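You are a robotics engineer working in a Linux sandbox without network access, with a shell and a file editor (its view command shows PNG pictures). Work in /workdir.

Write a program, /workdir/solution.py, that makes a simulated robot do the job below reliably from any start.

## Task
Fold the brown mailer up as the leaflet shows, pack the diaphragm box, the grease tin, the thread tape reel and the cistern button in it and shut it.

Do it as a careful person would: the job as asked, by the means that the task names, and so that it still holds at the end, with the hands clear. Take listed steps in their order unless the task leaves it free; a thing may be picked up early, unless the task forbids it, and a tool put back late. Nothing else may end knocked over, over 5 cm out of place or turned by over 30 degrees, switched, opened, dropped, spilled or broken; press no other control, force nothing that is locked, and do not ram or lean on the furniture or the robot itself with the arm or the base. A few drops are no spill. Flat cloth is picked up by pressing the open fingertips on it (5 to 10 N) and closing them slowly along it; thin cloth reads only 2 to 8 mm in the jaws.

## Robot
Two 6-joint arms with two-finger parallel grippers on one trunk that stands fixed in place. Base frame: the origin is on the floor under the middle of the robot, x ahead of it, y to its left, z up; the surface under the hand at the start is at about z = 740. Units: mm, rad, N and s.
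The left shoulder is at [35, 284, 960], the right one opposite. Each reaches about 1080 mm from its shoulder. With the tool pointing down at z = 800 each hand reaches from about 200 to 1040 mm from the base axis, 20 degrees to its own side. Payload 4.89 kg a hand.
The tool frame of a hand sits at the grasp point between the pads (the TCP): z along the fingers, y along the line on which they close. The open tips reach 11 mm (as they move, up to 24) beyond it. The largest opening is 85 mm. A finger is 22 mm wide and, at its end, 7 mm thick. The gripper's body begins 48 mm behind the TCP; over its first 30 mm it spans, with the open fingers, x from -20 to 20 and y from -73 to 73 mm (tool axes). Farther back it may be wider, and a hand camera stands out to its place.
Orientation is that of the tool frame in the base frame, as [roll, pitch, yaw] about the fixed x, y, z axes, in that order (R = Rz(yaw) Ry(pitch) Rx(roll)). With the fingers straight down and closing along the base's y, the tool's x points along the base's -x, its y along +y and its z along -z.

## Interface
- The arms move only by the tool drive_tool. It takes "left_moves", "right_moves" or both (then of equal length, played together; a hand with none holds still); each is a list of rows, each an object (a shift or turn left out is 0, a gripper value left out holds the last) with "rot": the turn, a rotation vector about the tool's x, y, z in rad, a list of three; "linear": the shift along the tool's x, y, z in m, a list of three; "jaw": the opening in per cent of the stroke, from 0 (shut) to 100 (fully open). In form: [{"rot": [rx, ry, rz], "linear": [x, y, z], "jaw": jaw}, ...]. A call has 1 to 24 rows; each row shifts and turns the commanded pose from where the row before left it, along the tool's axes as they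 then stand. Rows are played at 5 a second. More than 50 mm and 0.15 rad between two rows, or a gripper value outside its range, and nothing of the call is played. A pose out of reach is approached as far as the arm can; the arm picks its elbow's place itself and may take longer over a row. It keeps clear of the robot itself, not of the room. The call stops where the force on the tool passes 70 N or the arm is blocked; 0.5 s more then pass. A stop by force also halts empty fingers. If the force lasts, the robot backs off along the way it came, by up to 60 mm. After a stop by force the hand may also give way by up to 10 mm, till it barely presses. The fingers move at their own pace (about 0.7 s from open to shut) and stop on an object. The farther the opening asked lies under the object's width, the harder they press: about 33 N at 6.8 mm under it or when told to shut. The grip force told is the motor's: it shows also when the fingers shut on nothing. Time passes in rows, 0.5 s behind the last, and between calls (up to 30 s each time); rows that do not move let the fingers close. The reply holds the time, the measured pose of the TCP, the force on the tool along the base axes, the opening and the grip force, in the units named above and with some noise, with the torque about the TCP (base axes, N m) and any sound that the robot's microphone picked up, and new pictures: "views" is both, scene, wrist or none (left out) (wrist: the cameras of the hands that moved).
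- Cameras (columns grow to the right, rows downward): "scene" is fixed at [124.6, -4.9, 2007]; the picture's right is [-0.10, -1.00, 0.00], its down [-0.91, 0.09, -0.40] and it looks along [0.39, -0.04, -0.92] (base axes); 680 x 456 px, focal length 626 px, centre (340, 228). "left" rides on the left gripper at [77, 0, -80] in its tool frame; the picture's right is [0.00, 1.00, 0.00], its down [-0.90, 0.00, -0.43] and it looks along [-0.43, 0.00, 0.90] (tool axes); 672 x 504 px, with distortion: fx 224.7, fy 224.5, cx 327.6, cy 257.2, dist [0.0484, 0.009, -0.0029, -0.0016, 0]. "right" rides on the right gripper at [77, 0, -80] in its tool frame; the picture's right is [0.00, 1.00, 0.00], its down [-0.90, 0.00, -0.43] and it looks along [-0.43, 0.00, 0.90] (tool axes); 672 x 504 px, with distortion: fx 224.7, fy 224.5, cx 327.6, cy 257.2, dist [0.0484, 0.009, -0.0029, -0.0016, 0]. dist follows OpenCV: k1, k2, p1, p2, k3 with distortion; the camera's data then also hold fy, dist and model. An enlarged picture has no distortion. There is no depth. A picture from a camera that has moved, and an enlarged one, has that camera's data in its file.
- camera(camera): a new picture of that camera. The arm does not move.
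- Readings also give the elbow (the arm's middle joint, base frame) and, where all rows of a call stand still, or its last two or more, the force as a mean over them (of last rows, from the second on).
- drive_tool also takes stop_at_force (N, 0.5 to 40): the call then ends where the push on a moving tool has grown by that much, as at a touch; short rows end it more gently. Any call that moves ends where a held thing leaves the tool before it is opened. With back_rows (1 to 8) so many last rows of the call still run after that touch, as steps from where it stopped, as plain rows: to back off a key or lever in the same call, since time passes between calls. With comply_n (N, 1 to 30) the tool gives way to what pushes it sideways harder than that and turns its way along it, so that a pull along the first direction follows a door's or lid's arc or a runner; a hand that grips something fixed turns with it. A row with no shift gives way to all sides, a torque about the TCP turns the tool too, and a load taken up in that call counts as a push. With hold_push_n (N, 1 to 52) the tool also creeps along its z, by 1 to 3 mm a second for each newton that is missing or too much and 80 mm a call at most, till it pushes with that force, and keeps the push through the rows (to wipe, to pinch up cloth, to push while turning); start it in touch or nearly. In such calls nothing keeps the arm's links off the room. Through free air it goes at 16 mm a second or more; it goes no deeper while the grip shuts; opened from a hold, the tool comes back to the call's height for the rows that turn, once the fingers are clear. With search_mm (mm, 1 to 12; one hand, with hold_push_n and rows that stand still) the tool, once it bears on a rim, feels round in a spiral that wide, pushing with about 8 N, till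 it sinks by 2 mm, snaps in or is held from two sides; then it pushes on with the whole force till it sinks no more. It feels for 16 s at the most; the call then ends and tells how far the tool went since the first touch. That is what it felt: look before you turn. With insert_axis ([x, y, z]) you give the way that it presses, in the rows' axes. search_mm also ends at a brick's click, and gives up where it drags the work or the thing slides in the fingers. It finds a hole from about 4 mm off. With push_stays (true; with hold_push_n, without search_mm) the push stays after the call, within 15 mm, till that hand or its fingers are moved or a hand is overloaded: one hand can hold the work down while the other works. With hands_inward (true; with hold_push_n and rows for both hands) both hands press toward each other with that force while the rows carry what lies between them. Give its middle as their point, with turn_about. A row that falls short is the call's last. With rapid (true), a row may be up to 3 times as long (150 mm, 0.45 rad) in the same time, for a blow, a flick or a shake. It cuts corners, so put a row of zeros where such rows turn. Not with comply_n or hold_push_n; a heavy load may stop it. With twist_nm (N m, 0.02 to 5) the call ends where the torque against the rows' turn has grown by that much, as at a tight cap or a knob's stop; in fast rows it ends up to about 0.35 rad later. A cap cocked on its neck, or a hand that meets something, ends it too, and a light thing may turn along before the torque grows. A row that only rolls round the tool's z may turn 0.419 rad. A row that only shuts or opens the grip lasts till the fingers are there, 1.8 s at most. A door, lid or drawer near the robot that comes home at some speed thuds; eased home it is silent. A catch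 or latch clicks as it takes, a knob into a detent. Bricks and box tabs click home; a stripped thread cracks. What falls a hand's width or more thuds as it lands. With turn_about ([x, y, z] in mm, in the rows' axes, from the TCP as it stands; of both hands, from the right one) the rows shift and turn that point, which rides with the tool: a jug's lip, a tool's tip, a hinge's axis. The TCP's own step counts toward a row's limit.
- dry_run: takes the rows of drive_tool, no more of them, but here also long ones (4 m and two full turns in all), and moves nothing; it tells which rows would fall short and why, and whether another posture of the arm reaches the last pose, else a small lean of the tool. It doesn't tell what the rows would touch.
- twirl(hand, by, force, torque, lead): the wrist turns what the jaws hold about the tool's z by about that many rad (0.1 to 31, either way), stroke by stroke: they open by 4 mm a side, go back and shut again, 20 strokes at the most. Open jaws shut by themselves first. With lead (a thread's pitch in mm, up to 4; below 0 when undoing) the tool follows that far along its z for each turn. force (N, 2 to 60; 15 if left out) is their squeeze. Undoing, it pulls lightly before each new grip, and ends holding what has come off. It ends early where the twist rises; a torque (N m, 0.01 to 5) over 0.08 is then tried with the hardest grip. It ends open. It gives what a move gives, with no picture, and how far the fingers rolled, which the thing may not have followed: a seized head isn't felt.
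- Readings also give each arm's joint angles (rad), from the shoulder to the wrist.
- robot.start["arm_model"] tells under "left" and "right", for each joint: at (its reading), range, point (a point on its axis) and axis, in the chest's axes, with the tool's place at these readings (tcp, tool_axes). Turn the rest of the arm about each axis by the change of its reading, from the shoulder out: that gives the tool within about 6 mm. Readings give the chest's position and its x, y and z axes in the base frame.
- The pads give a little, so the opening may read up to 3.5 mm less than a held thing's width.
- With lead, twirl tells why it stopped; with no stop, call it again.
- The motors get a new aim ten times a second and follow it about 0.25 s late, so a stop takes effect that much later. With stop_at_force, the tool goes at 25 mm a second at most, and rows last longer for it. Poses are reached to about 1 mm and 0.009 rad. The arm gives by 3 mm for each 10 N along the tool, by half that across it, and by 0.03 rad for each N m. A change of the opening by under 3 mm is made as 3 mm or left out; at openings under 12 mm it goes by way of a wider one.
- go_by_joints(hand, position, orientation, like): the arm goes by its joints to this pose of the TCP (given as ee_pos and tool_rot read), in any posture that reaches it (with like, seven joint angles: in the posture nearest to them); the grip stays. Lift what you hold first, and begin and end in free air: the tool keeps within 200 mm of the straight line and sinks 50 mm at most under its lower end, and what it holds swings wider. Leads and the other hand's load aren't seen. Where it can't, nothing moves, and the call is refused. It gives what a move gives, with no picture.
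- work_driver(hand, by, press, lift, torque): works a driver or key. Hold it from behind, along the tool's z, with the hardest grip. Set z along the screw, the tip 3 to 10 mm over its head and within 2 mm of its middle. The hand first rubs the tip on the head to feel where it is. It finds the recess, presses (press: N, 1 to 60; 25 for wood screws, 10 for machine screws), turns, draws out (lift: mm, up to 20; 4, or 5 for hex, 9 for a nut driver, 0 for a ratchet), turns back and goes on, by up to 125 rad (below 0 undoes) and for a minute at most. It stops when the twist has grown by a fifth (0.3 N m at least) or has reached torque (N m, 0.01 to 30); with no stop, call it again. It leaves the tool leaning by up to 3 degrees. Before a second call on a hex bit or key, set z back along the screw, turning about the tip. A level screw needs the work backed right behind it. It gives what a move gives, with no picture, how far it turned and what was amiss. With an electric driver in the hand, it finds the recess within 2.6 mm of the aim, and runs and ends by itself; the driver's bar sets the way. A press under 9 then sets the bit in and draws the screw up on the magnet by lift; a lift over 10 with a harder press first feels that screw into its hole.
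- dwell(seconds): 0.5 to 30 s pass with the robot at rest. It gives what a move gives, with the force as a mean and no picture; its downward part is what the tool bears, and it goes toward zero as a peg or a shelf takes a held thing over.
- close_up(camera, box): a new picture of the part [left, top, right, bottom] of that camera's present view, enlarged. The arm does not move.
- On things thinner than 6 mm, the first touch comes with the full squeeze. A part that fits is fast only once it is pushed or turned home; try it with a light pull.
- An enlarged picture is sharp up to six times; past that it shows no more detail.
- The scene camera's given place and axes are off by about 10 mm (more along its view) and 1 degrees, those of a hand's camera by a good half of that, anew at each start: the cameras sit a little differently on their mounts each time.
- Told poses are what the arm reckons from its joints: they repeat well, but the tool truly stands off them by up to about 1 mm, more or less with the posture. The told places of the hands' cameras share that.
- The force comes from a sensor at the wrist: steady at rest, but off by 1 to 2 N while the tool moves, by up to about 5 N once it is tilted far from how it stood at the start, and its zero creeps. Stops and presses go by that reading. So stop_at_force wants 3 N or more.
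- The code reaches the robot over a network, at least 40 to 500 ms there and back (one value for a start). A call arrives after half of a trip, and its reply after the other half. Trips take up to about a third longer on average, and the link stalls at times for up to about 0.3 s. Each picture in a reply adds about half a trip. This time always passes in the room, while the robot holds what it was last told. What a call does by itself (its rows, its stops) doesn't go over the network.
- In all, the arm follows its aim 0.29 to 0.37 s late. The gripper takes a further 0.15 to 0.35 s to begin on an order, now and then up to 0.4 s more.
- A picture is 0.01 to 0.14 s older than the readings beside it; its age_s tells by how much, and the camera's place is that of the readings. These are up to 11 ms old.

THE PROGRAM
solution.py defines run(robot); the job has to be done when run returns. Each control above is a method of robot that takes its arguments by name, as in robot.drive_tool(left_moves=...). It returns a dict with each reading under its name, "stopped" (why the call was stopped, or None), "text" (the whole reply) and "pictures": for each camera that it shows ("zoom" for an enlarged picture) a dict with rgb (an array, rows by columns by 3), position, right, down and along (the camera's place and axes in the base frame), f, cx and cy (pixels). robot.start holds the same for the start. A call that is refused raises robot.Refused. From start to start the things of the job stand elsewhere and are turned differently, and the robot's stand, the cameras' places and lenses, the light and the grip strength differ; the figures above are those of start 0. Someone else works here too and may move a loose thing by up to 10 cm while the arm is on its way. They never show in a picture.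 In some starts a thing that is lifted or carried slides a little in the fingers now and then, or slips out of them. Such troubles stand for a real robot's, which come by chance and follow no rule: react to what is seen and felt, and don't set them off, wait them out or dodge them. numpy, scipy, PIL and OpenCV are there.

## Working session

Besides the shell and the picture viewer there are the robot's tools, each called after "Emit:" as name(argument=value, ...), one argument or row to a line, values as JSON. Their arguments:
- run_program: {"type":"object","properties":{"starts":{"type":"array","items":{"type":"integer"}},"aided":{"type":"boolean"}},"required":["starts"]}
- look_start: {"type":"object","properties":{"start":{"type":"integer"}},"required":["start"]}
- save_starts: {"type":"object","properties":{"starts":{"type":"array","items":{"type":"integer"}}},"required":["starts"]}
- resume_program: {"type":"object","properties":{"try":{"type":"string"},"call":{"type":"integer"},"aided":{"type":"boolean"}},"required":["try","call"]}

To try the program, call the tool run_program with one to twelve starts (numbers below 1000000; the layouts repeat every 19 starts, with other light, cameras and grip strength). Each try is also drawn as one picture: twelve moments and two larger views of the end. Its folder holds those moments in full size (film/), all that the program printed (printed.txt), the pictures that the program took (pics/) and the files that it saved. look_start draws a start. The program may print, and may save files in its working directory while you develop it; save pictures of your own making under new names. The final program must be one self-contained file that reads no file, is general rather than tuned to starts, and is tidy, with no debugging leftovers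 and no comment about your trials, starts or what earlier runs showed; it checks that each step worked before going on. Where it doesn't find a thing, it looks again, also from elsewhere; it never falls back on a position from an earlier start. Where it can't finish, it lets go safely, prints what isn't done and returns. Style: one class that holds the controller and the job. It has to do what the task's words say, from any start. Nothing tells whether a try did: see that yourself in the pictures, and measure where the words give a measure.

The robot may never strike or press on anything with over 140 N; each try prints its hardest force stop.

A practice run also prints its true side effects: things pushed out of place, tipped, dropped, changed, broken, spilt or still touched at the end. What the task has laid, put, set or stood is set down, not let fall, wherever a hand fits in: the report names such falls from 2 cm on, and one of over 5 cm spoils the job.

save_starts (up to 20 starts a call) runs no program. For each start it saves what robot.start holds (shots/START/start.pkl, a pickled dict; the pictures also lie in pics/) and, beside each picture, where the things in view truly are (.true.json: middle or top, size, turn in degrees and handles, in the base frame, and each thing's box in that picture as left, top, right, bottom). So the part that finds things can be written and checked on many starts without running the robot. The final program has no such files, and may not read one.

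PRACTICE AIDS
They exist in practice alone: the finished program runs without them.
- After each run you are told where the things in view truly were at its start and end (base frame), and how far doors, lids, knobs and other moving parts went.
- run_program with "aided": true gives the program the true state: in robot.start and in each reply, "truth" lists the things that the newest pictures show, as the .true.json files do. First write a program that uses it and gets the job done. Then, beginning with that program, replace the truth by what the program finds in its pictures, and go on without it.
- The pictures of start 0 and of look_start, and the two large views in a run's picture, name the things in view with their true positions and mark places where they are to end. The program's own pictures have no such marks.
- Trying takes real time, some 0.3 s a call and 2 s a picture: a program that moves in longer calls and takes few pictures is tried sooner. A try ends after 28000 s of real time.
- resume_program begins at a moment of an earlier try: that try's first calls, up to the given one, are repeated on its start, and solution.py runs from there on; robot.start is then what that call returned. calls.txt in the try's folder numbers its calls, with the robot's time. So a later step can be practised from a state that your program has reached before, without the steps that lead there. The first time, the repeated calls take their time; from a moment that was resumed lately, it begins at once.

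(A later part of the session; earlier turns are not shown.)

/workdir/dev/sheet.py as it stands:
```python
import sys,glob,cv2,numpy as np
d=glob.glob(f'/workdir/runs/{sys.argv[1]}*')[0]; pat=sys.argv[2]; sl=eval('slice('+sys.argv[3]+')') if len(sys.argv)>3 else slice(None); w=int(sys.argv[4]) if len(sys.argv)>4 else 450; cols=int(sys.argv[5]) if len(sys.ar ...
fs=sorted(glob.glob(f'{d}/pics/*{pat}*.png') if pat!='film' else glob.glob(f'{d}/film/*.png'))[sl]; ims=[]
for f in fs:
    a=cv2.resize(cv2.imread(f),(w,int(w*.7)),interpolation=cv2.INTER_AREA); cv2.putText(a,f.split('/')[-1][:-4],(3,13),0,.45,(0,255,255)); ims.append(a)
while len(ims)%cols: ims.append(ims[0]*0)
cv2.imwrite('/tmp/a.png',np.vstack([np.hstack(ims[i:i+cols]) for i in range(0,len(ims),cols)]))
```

Emit:
run_program(
  starts=[0,1,3,8,10,15],
  aided=true,
)

```text
start 0: the program ran to its end; ended at 16 s after 8 calls; force stops 0; side effects: none; picture: runs/037_start0/film.png
truly, at the start (base frame, mm): brown mailer middle [535.0, 37.0, 741.0], turned -104.0 degrees; diaphragm box middle [437.0, 273.0, 749.0], turned 145.0 degrees; brown mailer inside top [539.0, 36.0, 743.0], turned -104.0 degrees; grease tin middle [745.0, 180.0, 749.0], turned -62.0 degrees; thread tape reel middle [576.0, -262.0, 748.0], turned -103.0 degrees; cistern button middle [686.0, -256.0, 749.0], turned -88.0 degrees; brown mailer right back ear middle [584.0, -93.0, 741.0], turned to 0.0 degrees (shut 90.0, open 0.0); brown mailer right inner wall middle [493.0, -130.0, 741.0], turned to 0.0 degrees (shut 90.0, open 0.0); brown mailer right lid wing middle [667.0, -99.0, 741.0], turned to 0.0 degrees (shut 90.0, open 0.0); brown mailer right wall top middle [500.0, -104.0, 741.0], turned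 to 0.0 degrees (shut 90.0, open 0.0); brown mailer left wall top middle [570.0, 177.0, 741.0], turned to 0.0 degrees (shut 90.0, open 0.0); brown mailer left front ear middle [485.0, 167.0, 741.0], turned to -0.0 degrees (shut 90.0, open 0.0); brown mailer left inner wall middle [576.0, 203.0, 741.0], turned to 0.0 degrees (shut 90.0, open 0.0); brown mailer left outer wall middle [563.0, 151.0, 741.0], turned to 0.0 degrees (shut 90.0, open 0.0); brown mailer right outer wall middle [506.0, -77.0, 741.0], turned to 0.0 degrees (shut 90.0, open 0.0); brown mailer left back ear middle [639.0, 129.0, 741.0], turned to 0.0 degrees (shut 90.0, open 0.0)
truly, at the end (base frame, mm): brown mailer middle [535.0, 37.0, 741.0], turned -104.0 degrees; diaphragm box middle [437.0, 273.0, 749.0], turned 145.0 degrees; brown mailer inside top [539.0, 36.0, 743.0], turned -104.0 degrees; grease tin middle [745.0, 180.0, 749.0], turned -62.0 degrees; thread tape reel middle [576.0, -262.0, 748.0], turned -103.0 degrees; cistern button middle [686.0, -256.0, 749.0], turned -88.0 degrees; brown mailer left back ear middle [639.0, 129.0, 741.0], turned to 0.0 degrees (shut 90.0, open 0.0); brown mailer right lid wing middle [667.0, -99.0, 741.0], turned to 0.0 degrees (shut 90.0, open 0.0); brown mailer right back ear middle [584.0, -93.0, 741.0], turned to 0.0 degrees (shut 90.0, open 0.0); brown mailer left wall top middle [570.0, 177.0, 741.0], turned to 0.0 degrees (shut 90.0, open 0.0); brown mailer left outer wall middle [563.0, 151.0, 741.0], turned to 0.0 degrees (shut 90.0, open 0.0); brown mailer left inner wall middle [576.0, 203.0, 741.0], turned to 0.0 degrees (shut 90.0, open 0.0); brown mailer left lid wing middle [715.0, 94.0, 741.0], turned to 0.0 degrees (shut 90.0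, open 0.0); brown mailer right outer wall middle [506.0, -77.0, 741.0], turned to 0.0 degrees (shut 90.0, open 0.0); brown mailer right wall top middle [500.0, -104.0, 741.0], turned to 0.0 degrees (shut 90.0, open 0.0); brown mailer lid middle [689.0, -2.0, 741.0], turned to -0.0 degrees (shut 90.0, open 0.0)
truly, parts that move: brown mailer right back ear turns from 90 (shut) to 0 (open) degrees: 0 at the start, 0 to 0 on the way, 0 at the end; brown mailer right inner wall turns from 90 (shut) to 0 (open) degrees: 0 at the start, 0 to 0 on the way, 0 at the end; brown mailer right lid wing turns from 90 (shut) to 0 (open) degrees: 0 at the start, 0 to 0 on the way, 0 at the end; brown mailer right wall top turns from 90 (shut) to 0 (open) degrees: 0 at the start, 0 to 0 on the way, 0 at the end; brown mailer left wall top turns from 90 (shut) to 0 (open) degrees: 0 at the start, 0 to 0 on the way, 0 at the end; brown mailer left front ear turns from 90 (shut) to 0 (open) degrees: -0 at the start, -0 to -0 on the way, -0 at the end; brown mailer left inner wall turns from 90 (shut) to 0 (open) degrees: 0 at the start, 0 to 0 on the way, 0 at the end; brown mailer left outer wall turns from 90 (shut) to 0 (open) degrees: 0 at the start, 0 to 0 on the way, 0 at the end

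start 1: the program ran to its end; ended at 17 s after 8 calls; force stops 0; side effects: none; picture: runs/037_start1/film.png
truly, at the start (base frame, mm): brown mailer middle [685.0, -229.0, 741.0], turned -106.0 degrees; diaphragm box middle [701.0, 196.0, 749.0], turned 27.0 degrees; brown mailer inside top [689.0, -230.0, 743.0], turned -106.0 degrees; grease tin middle [916.0, -53.0, 749.0], turned -158.0 degrees; thread tape reel middle [690.0, -480.0, 748.0], turned -83.0 degrees; cistern button middle [772.0, -492.0, 749.0], turned 54.0 degrees; brown mailer right inner wall middle [638.0, -394.0, 741.0], turned to 0.0 degrees (shut 90.0, open 0.0); brown mailer right wall top middle [646.0, -368.0, 741.0], turned to 0.0 degrees (shut 90.0, open 0.0); brown mailer right outer wall middle [653.0, -342.0, 741.0], turned to -0.0 degrees (shut 90.0, open 0.0); brown mailer right back ear middle [730.0, -360.0, 741.0], turned to 0.0 degrees (shut 90.0, open 0.0); brown mailer right front ear middle [578.0, -317.0, 741.0], turned to -0.0 degrees (shut 90.0, open 0.0); brown mailer left front ear middle [640.0, -97.0, 741.0], turned to -0.0 degrees (shut 90.0, open 0.0); brown mailer right lid wing middle [813.0, -368.0, 741.0], turned to 0.0 degrees (shut 90.0, open 0.0); brown mailer left inner wall middle [731.0, -63.0, 741.0], turned to 0.0 degrees (shut 90.0, open 0.0); brown mailer left wall top middle [724.0, -89.0, 741.0], turned to 0.0 degrees (shut 90.0, open 0.0); brown mailer back wall middle [763.0, -251.0, 741.0], turned to -0.0 degrees (shut 90.0, open 0.0)
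truly, at the end (base frame, mm): brown mailer middle [685.0, -229.0, 741.0], turned -106.0 degrees; diaphragm box middle [701.0, 196.0, 749.0], turned 27.0 degrees; brown mailer inside top [689.0, -230.0, 743.0], turned -106.0 degrees; grease tin middle [916.0, -53.0, 749.0], turned -158.0 degrees; thread tape reel middle [690.0, -480.0, 748.0], turned -83.0 degrees; cistern button middle [772.0, -492.0, 749.0], turned 54.0 degrees; brown mailer left back ear middle [792.0, -140.0, 741.0], turned to 0.0 degrees (shut 90.0, open 0.0); brown mailer right lid wing middle [813.0, -368.0, 741.0], turned to 0.0 degrees (shut 90.0, open 0.0); brown mailer left wall top middle [724.0, -89.0, 741.0], turned to 0.0 degrees (shut 90.0, open 0.0); brown mailer left outer wall middle [717.0, -116.0, 741.0], turned to -0.0 degrees (shut 90.0, open 0.0); brown mailer right back ear middle [730.0, -360.0, 741.0], turned to 0.0 degrees (shut 90.0, open 0.0); brown mailer left inner wall middle [731.0, -63.0, 741.0], turned to 0.0 degrees (shut 90.0, open 0.0); brown mailer left lid wing middle [867.0, -177.0, 741.0], turned to 0.0 degrees (shut 90.0, open 0.0); brown mailer left front ear middle [640.0, -97.0, 741.0], turned to -0.0 degrees (shut 90.0, open 0.0); brown mailer right wall top middle [646.0, -368.0, 741.0], turned to 0.0 degrees (shut 90.0, open 0.0); brown mailer right outer wall middle [653.0, -342.0, 741.0], turned to -0.0 degrees (shut 90.0, open 0.0)
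truly, parts that move: brown mailer right inner wall turns from 90 (shut) to 0 (open) degrees: 0 at the start, 0 to 0 on the way, 0 at the end; brown mailer right wall top turns from 90 (shut) to 0 (open) degrees: 0 at the start, 0 to 0 on the way, 0 at the end; brown mailer right outer wall turns from 90 (shut) to 0 (open) degrees: -0 at the start, -0 to -0 on the way, -0 at the end; brown mailer right back ear turns from 90 (shut) to 0 (open) degrees: 0 at the start, 0 to 0 on the way, 0 at the end; brown mailer right front ear turns from 90 (shut) to 0 (open) degrees: -0 at the start, -0 to -0 on the way, -0 at the end; brown mailer left front ear turns from 90 (shut) to 0 (open) degrees: -0 at the start, -0 to -0 on the way, -0 at the end; brown mailer right lid wing turns from 90 (shut) to 0 (open) degrees: 0 at the start, 0 to 0 on the way, 0 at the end; brown mailer left inner wall turns from 90 (shut) to 0 (open) degrees: 0 at the start, 0 to 0 on the way, 0 at the end
   TEXT left hand out of reach, approached as far as the arm can: row 10 (row 10: joint 3 at its end (1 is at the shoulder); short by 4.0 mm and 0.14 rad)

start 3: the program ran to its end; ended at 17 s after 8 calls; force stops 0; side effects: none; picture: runs/037_start3/film.png
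truly, at the start (base frame, mm): brown mailer middle [759.0, 26.0, 741.0], turned -12.0 degrees; diaphragm box middle [674.0, 349.0, 749.0], turned 34.0 degrees; brown mailer inside top [760.0, 29.0, 743.0], turned -12.0 degrees; grease tin middle [535.0, 202.0, 749.0], turned 34.0 degrees; thread tape reel middle [602.0, -330.0, 748.0], turned 131.0 degrees; cistern button middle [882.0, -295.0, 749.0], turned 41.0 degrees; brown mailer left lid wing middle [695.0, 204.0, 741.0], turned to 0.0 degrees (shut 90.0, open 0.0); brown mailer tuck flap middle [808.0, 255.0, 741.0], turned to 0.0 degrees (shut 90.0, open 0.0); brown mailer left back ear middle [664.0, 127.0, 741.0], turned to 0.0 degrees (shut 90.0, open 0.0); brown mailer lid middle [792.0, 182.0, 741.0], turned to -0.0 degrees (shut 90.0, open 0.0); brown mailer back wall middle [776.0, 104.0, 741.0], turned to -0.0 degrees (shut 90.0, open 0.0); brown mailer left inner wall middle [591.0, 61.0, 741.0], turned to 0.0 degrees (shut 90.0, open 0.0); brown mailer left wall top middle [618.0, 55.0, 741.0], turned to 0.0 degrees (shut 90.0, open 0.0); brown mailer left outer wall middle [644.0, 50.0, 741.0], turned to -0.0 degrees (shut 90.0, open 0.0); brown mailer right lid wing middle [890.0, 163.0, 741.0], turned to 0.0 degrees (shut 90.0, open 0.0); brown mailer left front ear middle [631.0, -29.0, 741.0], turned to -0.0 degrees (shut 90.0, open 0.0)
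truly, at the end (base frame, mm): brown mailer middle [759.0, 26.0, 741.0], turned -12.0 degrees; diaphragm box middle [674.0, 349.0, 749.0], turned 34.0 degrees; brown mailer inside top [760.0, 29.0, 743.0], turned -12.0 degrees; grease tin middle [535.0, 202.0, 749.0], turned 34.0 degrees; thread tape reel middle [602.0, -330.0, 748.0], turned 131.0 degrees; cistern button middle [882.0, -295.0, 749.0], turned 41.0 degrees; brown mailer tuck flap middle [808.0, 255.0, 741.0], turned to 0.0 degrees (shut 90.0, open 0.0); brown mailer front wall middle [743.0, -53.0, 741.0], turned to 0.0 degrees (shut 90.0, open 0.0); brown mailer lid middle [792.0, 182.0, 741.0], turned to -0.0 degrees (shut 90.0, open 0.0); brown mailer right front ear middle [855.0, -75.0, 741.0], turned to -0.0 degrees (shut 90.0, open 0.0); brown mailer right outer wall middle [874.0, 1.0, 741.0], turned to -0.0 degrees (shut 90.0, open 0.0); brown mailer left lid wing middle [695.0, 204.0, 741.0], turned to 0.0 degrees (shut 90.0, open 0.0); brown mailer right wall top middle [901.0, -4.0, 741.0], turned to 0.0 degrees (shut 90.0, open 0.0); brown mailer right lid wing middle [890.0, 163.0, 741.0], turned to 0.0 degrees (shut 90.0, open 0.0); brown mailer right inner wall middle [927.0, -10.0, 741.0], turned to 0.0 degrees (shut 90.0, open 0.0); brown mailer back wall middle [776.0, 104.0, 741.0], turned to -0.0 degrees (shut 90.0, open 0.0)
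truly, parts that move: brown mailer left lid wing turns from 90 (shut) to 0 (open) degrees: 0 at the start, 0 to 0 on the way, 0 at the end; brown mailer tuck flap turns from 90 (shut) to 0 (open) degrees: 0 at the start, 0 to 0 on the way, 0 at the end; brown mailer left back ear turns from 90 (shut) to 0 (open) degrees: 0 at the start, 0 to 0 on the way, 0 at the end; brown mailer lid turns from 90 (shut) to 0 (open) degrees: -0 at the start, -0 to -0 on the way, -0 at the end; brown mailer back wall turns from 90 (shut) to 0 (open) degrees: -0 at the start, -0 to -0 on the way, -0 at the end; brown mailer left inner wall turns from 90 (shut) to 0 (open) degrees: 0 at the start, 0 to 0 on the way, 0 at the end; brown mailer left wall top turns from 90 (shut) to 0 (open) degrees: 0 at the start, 0 to 0 on the way, 0 at the end; brown mailer left outer wall turns from 90 (shut) to 0 (open) degrees: -0 at the start, -0 to -0 on the way, -0 at the end

start 8: the program ran to its end; ended at 16 s after 8 calls; force stops 0; side effects: none; picture: runs/037_start8/film.png
truly, at the start (base frame, mm): brown mailer middle [778.0, -122.0, 741.0], turned 77.0 degrees; diaphragm box middle [996.0, 332.0, 749.0], turned -126.0 degrees; brown mailer inside top [774.0, -121.0, 743.0], turned 77.0 degrees; grease tin middle [792.0, 180.0, 749.0], turned 65.0 degrees; thread tape reel middle [644.0, -346.0, 748.0], turned 117.0 degrees; cistern button middle [813.0, -383.0, 749.0], turned 97.0 degrees; brown mailer left lid wing middle [599.0, -182.0, 741.0], turned to 0.0 degrees (shut 90.0, open 0.0); brown mailer right lid wing middle [643.0, 11.0, 741.0], turned to 0.0 degrees (shut 90.0, open 0.0); brown mailer left back ear middle [675.0, -216.0, 741.0],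 turned to 0.0 degrees (shut 90.0, open 0.0); brown mailer left inner wall middle [740.0, -289.0, 741.0], turned to 0.0 degrees (shut 90.0, open 0.0); brown mailer tuck flap middle [549.0, -69.0, 741.0], turned to -0.0 degrees (shut 90.0, open 0.0); brown mailer left wall top middle [746.0, -263.0, 741.0], turned to 0.0 degrees (shut 90.0, open 0.0); brown mailer left outer wall middle [752.0, -236.0, 741.0], turned to -0.0 degrees (shut 90.0, open 0.0); brown mailer right back ear middle [726.0, 7.0, 741.0], turned to 0.0 degrees (shut 90.0, open 0.0); brown mailer lid middle [623.0, -86.0, 741.0], turned to -0.0 degrees (shut 90.0, open 0.0); brown mailer back wall middle [699.0, -104.0, 741.0], turned to -0.0 degrees (shut 90.0, open 0.0)
truly, at the end (base frame, mm): brown mailer middle [778.0, -122.0, 741.0], turned 77.0 degrees; diaphragm box middle [996.0, 332.0, 749.0], turned -126.0 degrees; brown mailer inside top [774.0, -121.0, 743.0], turned 77.0 degrees; grease tin middle [792.0, 180.0, 749.0], turned 65.0 degrees; thread tape reel middle [644.0, -346.0, 748.0], turned 117.0 degrees; cistern button middle [813.0, -383.0, 749.0], turned 97.0 degrees; brown mailer right back ear middle [726.0, 7.0, 741.0], turned to 0.0 degrees (shut 90.0, open 0.0); brown mailer left wall top middle [746.0, -263.0, 741.0], turned to 0.0 degrees (shut 90.0, open 0.0); brown mailer left outer wall middle [752.0, -236.0, 741.0], turned to -0.0 degrees (shut 90.0, open 0.0); brown mailer left inner wall middle [740.0, -289.0, 741.0], turned to 0.0 degrees (shut 90.0, open 0.0); brown mailer left back ear middle [675.0, -216.0, 741.0], turned to 0.0 degrees (shut 90.0, open 0.0); brown mailer right lid wing middle [643.0, 11.0, 741.0], turned to 0.0 degrees (shut 90.0, open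 0.0); brown mailer right wall top middle [810.0, 19.0, 741.0], turned to 0.0 degrees (shut 90.0, open 0.0); brown mailer right outer wall middle [804.0, -7.0, 741.0], turned to -0.0 degrees (shut 90.0, open 0.0); brown mailer right inner wall middle [816.0, 46.0, 741.0], turned to 0.0 degrees (shut 90.0, open 0.0); brown mailer left front ear middle [830.0, -251.0, 741.0], turned to -0.0 degrees (shut 90.0, open 0.0)
truly, parts that move: brown mailer left lid wing turns from 90 (shut) to 0 (open) degrees: 0 at the start, 0 to 0 on the way, 0 at the end; brown mailer right lid wing turns from 90 (shut) to 0 (open) degrees: 0 at the start, 0 to 0 on the way, 0 at the end; brown mailer left back ear turns from 90 (shut) to 0 (open) degrees: 0 at the start, 0 to 0 on the way, 0 at the end; brown mailer left inner wall turns from 90 (shut) to 0 (open) degrees: 0 at the start, 0 to 0 on the way, 0 at the end; brown mailer tuck flap turns from 90 (shut) to 0 (open) degrees: -0 at the start, -0 to -0 on the way, -0 at the end; brown mailer left wall top turns from 90 (shut) to 0 (open) degrees: 0 at the start, 0 to 0 on the way, 0 at the end; brown mailer left outer wall turns from 90 (shut) to 0 (open) degrees: -0 at the start, -0 to -0 on the way, -0 at the end; brown mailer right back ear turns from 90 (shut) to 0 (open) degrees: 0 at the start, 0 to 0 on the way, 0 at the end

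start 10: the program ran to its end; ended at 18 s after 8 calls; force stops 0; side effects: none; picture: runs/037_start10/film.png
truly, at the start (base frame, mm): brown mailer middle [763.0, 157.0, 741.0], turned 75.0 degrees; diaphragm box middle [764.0, 400.0, 749.0], turned -170.0 degrees; brown mailer inside top [760.0, 158.0, 743.0], turned 75.0 degrees; grease tin middle [657.0, 478.0, 749.0], turned -129.0 degrees; thread tape reel middle [571.0, -207.0, 748.0], turned 131.0 degrees; cistern button middle [787.0, -137.0, 749.0], turned 175.0 degrees; brown mailer right lid wing middle [634.0, 295.0, 741.0], turned to 0.0 degrees (shut 90.0, open 0.0); brown mailer left inner wall middle [718.0, -8.0, 741.0], turned to 0.0 degrees (shut 90.0, open 0.0); brown mailer left back ear middle [657.0, 68.0, 741.0], turned to 0.0 degrees (shut 90.0, open 0.0); brown mailer left wall top middle [725.0, 18.0, 741.0], turned to 0.0 degrees (shut 90.0, open 0.0); brown mailer right back ear middle [717.0, 289.0, 741.0], turned to 0.0 degrees (shut 90.0, open 0.0); brown mailer left lid wing middle [582.0, 104.0, 741.0], turned to 0.0 degrees (shut 90.0, open 0.0); brown mailer left outer wall middle [733.0, 44.0, 741.0], turned to -0.0 degrees (shut 90.0, open 0.0); brown mailer right inner wall middle [809.0, 323.0, 741.0], turned to 0.0 degrees (shut 90.0, open 0.0); brown mailer right wall top middle [801.0, 297.0, 741.0], turned to 0.0 degrees (shut 90.0, open 0.0); brown mailer tuck flap middle [537.0, 219.0, 741.0], turned to -0.0 degrees (shut 90.0, open 0.0)
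truly, at the end (base frame, mm): brown mailer middle [763.0, 157.0, 741.0], turned 75.0 degrees; diaphragm box middle [764.0, 400.0, 749.0], turned -170.0 degrees; brown mailer inside top [760.0, 158.0, 743.0], turned 75.0 degrees; grease tin middle [657.0, 478.0, 749.0], turned -129.0 degrees; thread tape reel middle [571.0, -207.0, 748.0], turned 131.0 degrees; cistern button middle [787.0, -137.0, 749.0], turned 175.0 degrees; brown mailer left wall top middle [725.0, 18.0, 741.0], turned to 0.0 degrees (shut 90.0, open 0.0); brown mailer left outer wall middle [733.0, 44.0, 741.0], turned to -0.0 degrees (shut 90.0, open 0.0); brown mailer right back ear middle [717.0, 289.0, 741.0], turned to 0.0 degrees (shut 90.0, open 0.0); brown mailer left inner wall middle [718.0, -8.0, 741.0], turned to 0.0 degrees (shut 90.0, open 0.0); brown mailer left back ear middle [657.0, 68.0, 741.0], turned to 0.0 degrees (shut 90.0, open 0.0); brown mailer right lid wing middle [634.0, 295.0, 741.0], turned to 0.0 degrees (shut 90.0, open 0.0); brown mailer right wall top middle [801.0, 297.0, 741.0], turned to 0.0 degrees (shut 90.0, open 0.0); brown mailer right outer wall middle [794.0, 271.0, 741.0], turned to -0.0 degrees (shut 90.0, open 0.0); brown mailer right inner wall middle [809.0, 323.0, 741.0], turned to 0.0 degrees (shut 90.0, open 0.0); brown mailer left front ear middle [810.0, 26.0, 741.0], turned to -0.0 degrees (shut 90.0, open 0.0)
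truly, parts that move: brown mailer right lid wing turns from 90 (shut) to 0 (open) degrees: 0 at the start, 0 to 0 on the way, 0 at the end; brown mailer left inner wall turns from 90 (shut) to 0 (open) degrees: 0 at the start, 0 to 0 on the way, 0 at the end; brown mailer left back ear turns from 90 (shut) to 0 (open) degrees: 0 at the start, 0 to 0 on the way, 0 at the end; brown mailer left wall top turns from 90 (shut) to 0 (open) degrees: 0 at the start, 0 to 0 on the way, 0 at the end; brown mailer right back ear turns from 90 (shut) to 0 (open) degrees: 0 at the start, 0 to 0 on the way, 0 at the end; brown mailer left lid wing turns from 90 (shut) to 0 (open) degrees: 0 at the start, 0 to 0 on the way, 0 at the end; brown mailer left outer wall turns from 90 (shut) to 0 (open) degrees: -0 at the start, -0 to -0 on the way, -0 at the end; brown mailer right inner wall turns from 90 (shut) to 0 (open) degrees: 0 at the start, 0 to 0 on the way, 0 at the end

start 15: the program ran to its end; ended at 16 s after 8 calls; force stops 0; side effects: none; picture: runs/037_start15/film.png
truly, at the start (base frame, mm): brown mailer middle [652.0, 53.0, 741.0], turned 45.0 degrees; diaphragm box middle [588.0, 404.0, 749.0], turned -43.0 degrees; brown mailer inside top [649.0, 56.0, 743.0], turned 45.0 degrees; grease tin middle [767.0, 320.0, 749.0], turned -39.0 degrees; thread tape reel middle [736.0, -323.0, 748.0], turned -17.0 degrees; cistern button middle [745.0, -129.0, 749.0], turned 138.0 degrees; brown mailer right lid wing middle [606.0, 237.0, 741.0], turned to 0.0 degrees (shut 90.0, open 0.0); brown mailer right back ear middle [676.0, 190.0, 741.0], turned to 0.0 degrees (shut 90.0, open 0.0); brown mailer lid middle [538.0, 165.0, 741.0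], turned to -0.0 degrees (shut 90.0, open 0.0); brown mailer tuck flap middle [485.0, 218.0, 741.0], turned to 0.0 degrees (shut 90.0, open 0.0); brown mailer back wall middle [594.0, 110.0, 741.0], turned to -0.0 degrees (shut 90.0, open 0.0); brown mailer right wall top middle [753.0, 156.0, 741.0], turned to 0.0 degrees (shut 90.0, open 0.0); brown mailer right outer wall middle [734.0, 137.0, 741.0], turned to -0.0 degrees (shut 90.0, open 0.0); brown mailer right inner wall middle [772.0, 175.0, 741.0], turned to 0.0 degrees (shut 90.0, open 0.0); brown mailer left front ear middle [628.0, -84.0, 741.0], turned to -0.0 degrees (shut 90.0, open 0.0); brown mailer left inner wall middle [531.0, -69.0, 741.0], turned to 0.0 degrees (shut 90.0, open 0.0)
truly, at the end (base frame, mm): brown mailer middle [652.0, 53.0, 741.0], turned 45.0 degrees; diaphragm box middle [588.0, 404.0, 749.0], turned -43.0 degrees; brown mailer inside top [649.0, 56.0, 743.0], turned 45.0 degrees; grease tin middle [767.0, 320.0, 749.0], turned -39.0 degrees; thread tape reel middle [736.0, -323.0, 748.0], turned -17.0 degrees; cistern button middle [745.0, -129.0, 749.0], turned 138.0 degrees; brown mailer right lid wing middle [606.0, 237.0, 741.0], turned to 0.0 degrees (shut 90.0, open 0.0); brown mailer left outer wall middle [569.0, -31.0, 741.0], turned to 0.0 degrees (shut 90.0, open 0.0); brown mailer left front ear middle [628.0, -84.0, 741.0], turned to -0.0 degrees (shut 90.0, open 0.0); brown mailer left wall top middle [550.0, -50.0, 741.0], turned to 0.0 degrees (shut 90.0, open 0.0); brown mailer right back ear middle [676.0, 190.0, 741.0], turned to 0.0 degrees (shut 90.0, open 0.0); brown mailer left inner wall middle [531.0, -69.0, 741.0], turned to 0.0 degrees (shut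 90.0, open 0.0); brown mailer front wall middle [709.0, -3.0, 741.0], turned to 0.0 degrees (shut 90.0, open 0.0); brown mailer lid middle [538.0, 165.0, 741.0], turned to -0.0 degrees (shut 90.0, open 0.0); brown mailer left back ear middle [515.0, 27.0, 741.0], turned to 0.0 degrees (shut 90.0, open 0.0); brown mailer tuck flap middle [485.0, 218.0, 741.0], turned to 0.0 degrees (shut 90.0, open 0.0)
truly, parts that move: brown mailer right lid wing turns from 90 (shut) to 0 (open) degrees: 0 at the start, 0 to 0 on the way, 0 at the end; brown mailer right back ear turns from 90 (shut) to 0 (open) degrees: 0 at the start, 0 to 0 on the way, 0 at the end; brown mailer lid turns from 90 (shut) to 0 (open) degrees: -0 at the start, -0 to -0 on the way, -0 at the end; brown mailer tuck flap turns from 90 (shut) to 0 (open) degrees: 0 at the start, 0 to 0 on the way, 0 at the end; brown mailer back wall turns from 90 (shut) to 0 (open) degrees: -0 at the start, -0 to -0 on the way, -0 at the end; brown mailer right wall top turns from 90 (shut) to 0 (open) degrees: 0 at the start, 0 to 0 on the way, 0 at the end; brown mailer right outer wall turns from 90 (shut) to 0 (open) degrees: -0 at the start, -0 to -0 on the way, -0 at the end; brown mailer right inner wall turns from 90 (shut) to 0 (open) degrees: 0 at the start, 0 to 0 on the way, 0 at the end
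```

```bash
cd /workdir; ls runs | tail -7; ls runs/*start15/pics
```

```text
036_start18
037_start0
037_start1
037_start10
037_start15
037_start3
037_start8
000_left.json
000_left.png
000_right.json
000_right.png
000_scene.json
000_scene.png
002_left.json
002_left.png
002_right.json
002_right.png
005_left.json
005_left.png
005_right.json
005_right.png
007_left.json
007_left.png
007_right.json
007_right.png
010_left.json
010_left.png
010_right.json
010_right.png
```

```bash
cd /workdir; cat runs/037_start15/pics/002_left.json; python3 dev/sheet.py 037_start15 "_[lr]" "2,None" 420 4; rm -f /tmp/b.png
```

```text
{"position": [303.5, 200.4, 1103.8], "right": [-0.0013, 1.0, -0.002], "down": [0.9017, 0.002, 0.4323], "along": [0.4323, -0.0012, -0.9017], "f": 224.7, "cx": 327.6, "cy": 257.2, "fy": 224.5, "dist": [0.0484, 0.009, -0.0029, -0.0016, 0], "model": "radial", "age_s": 0.045}
```

View /tmp/a.png

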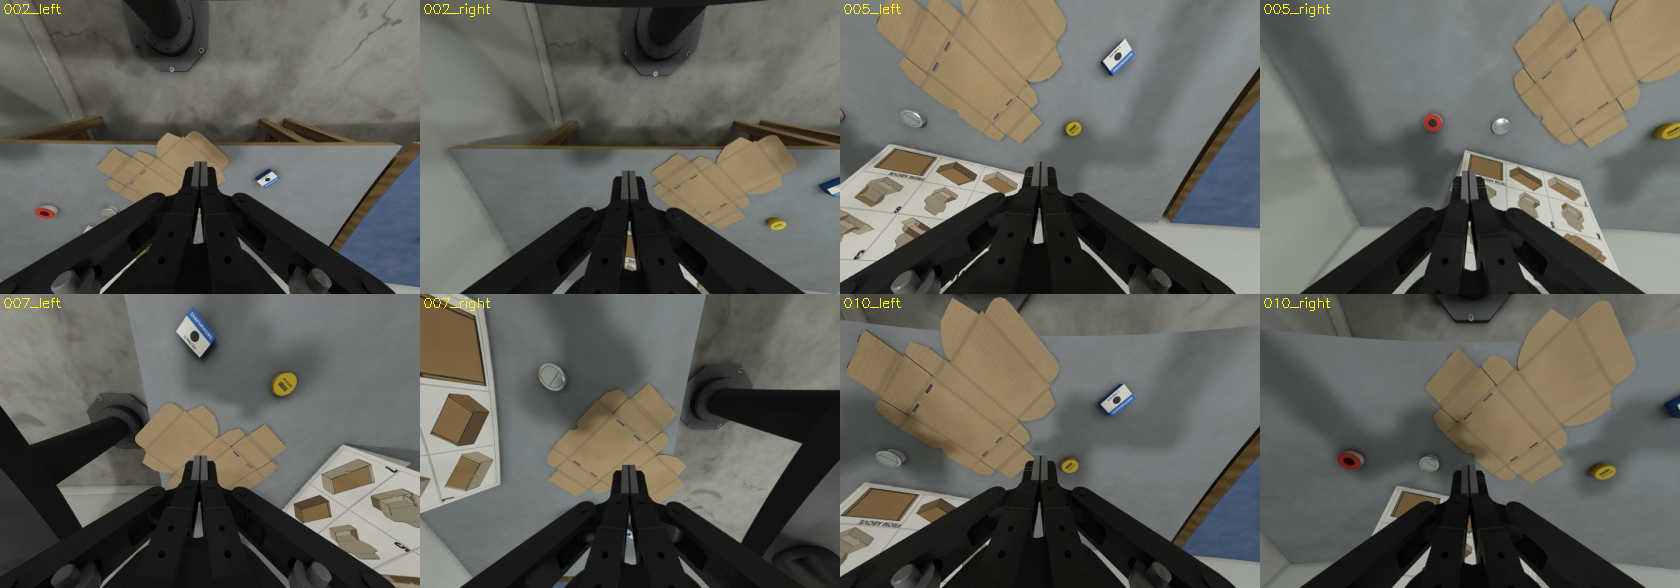

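```bash
cd /workdir; ls; ls dev; wc -l dev/*.py
```

```text
dev
pics
runs
shots
solution.py
start0
aid.py
e1.py
e10.py
e11.py
e12.py
e13.py
e2.py
e3.py
e4.py
e5.py
e6.py
e7.py
e8.py
e9.py
edge0.py
fold.py
fold_run36.py
geom.py
kin.py
lib0.py
mk.sh
mot.py
reach.py
sheet.py
sim.py
t0.py
t1.py
t2.py
t3.py
topdown.py
   36 dev/aid.py
   18 dev/e1.py
   17 dev/e10.py
    8 dev/e11.py
    6 dev/e12.py
   14 dev/e13.py
   27 dev/e2.py
   14 dev/e3.py
   31 dev/e4.py
   19 dev/e5.py
   35 dev/e6.py
   33 dev/e7.py
   27 dev/e8.py
   15 dev/e9.py
   25 dev/edge0.py
  310 dev/fold.py
  310 dev/fold_run36.py
   17 dev/geom.py
   24 dev/kin.py
   88 dev/lib0.py
  132 dev/mot.py
   46 dev/reach.py
    7 dev/sheet.py
  238 dev/sim.py
    8 dev/t0.py
   16 dev/t1.py
   11 dev/t2.py
   12 dev/t3.py
   21 dev/topdown.py
 1565 total
```

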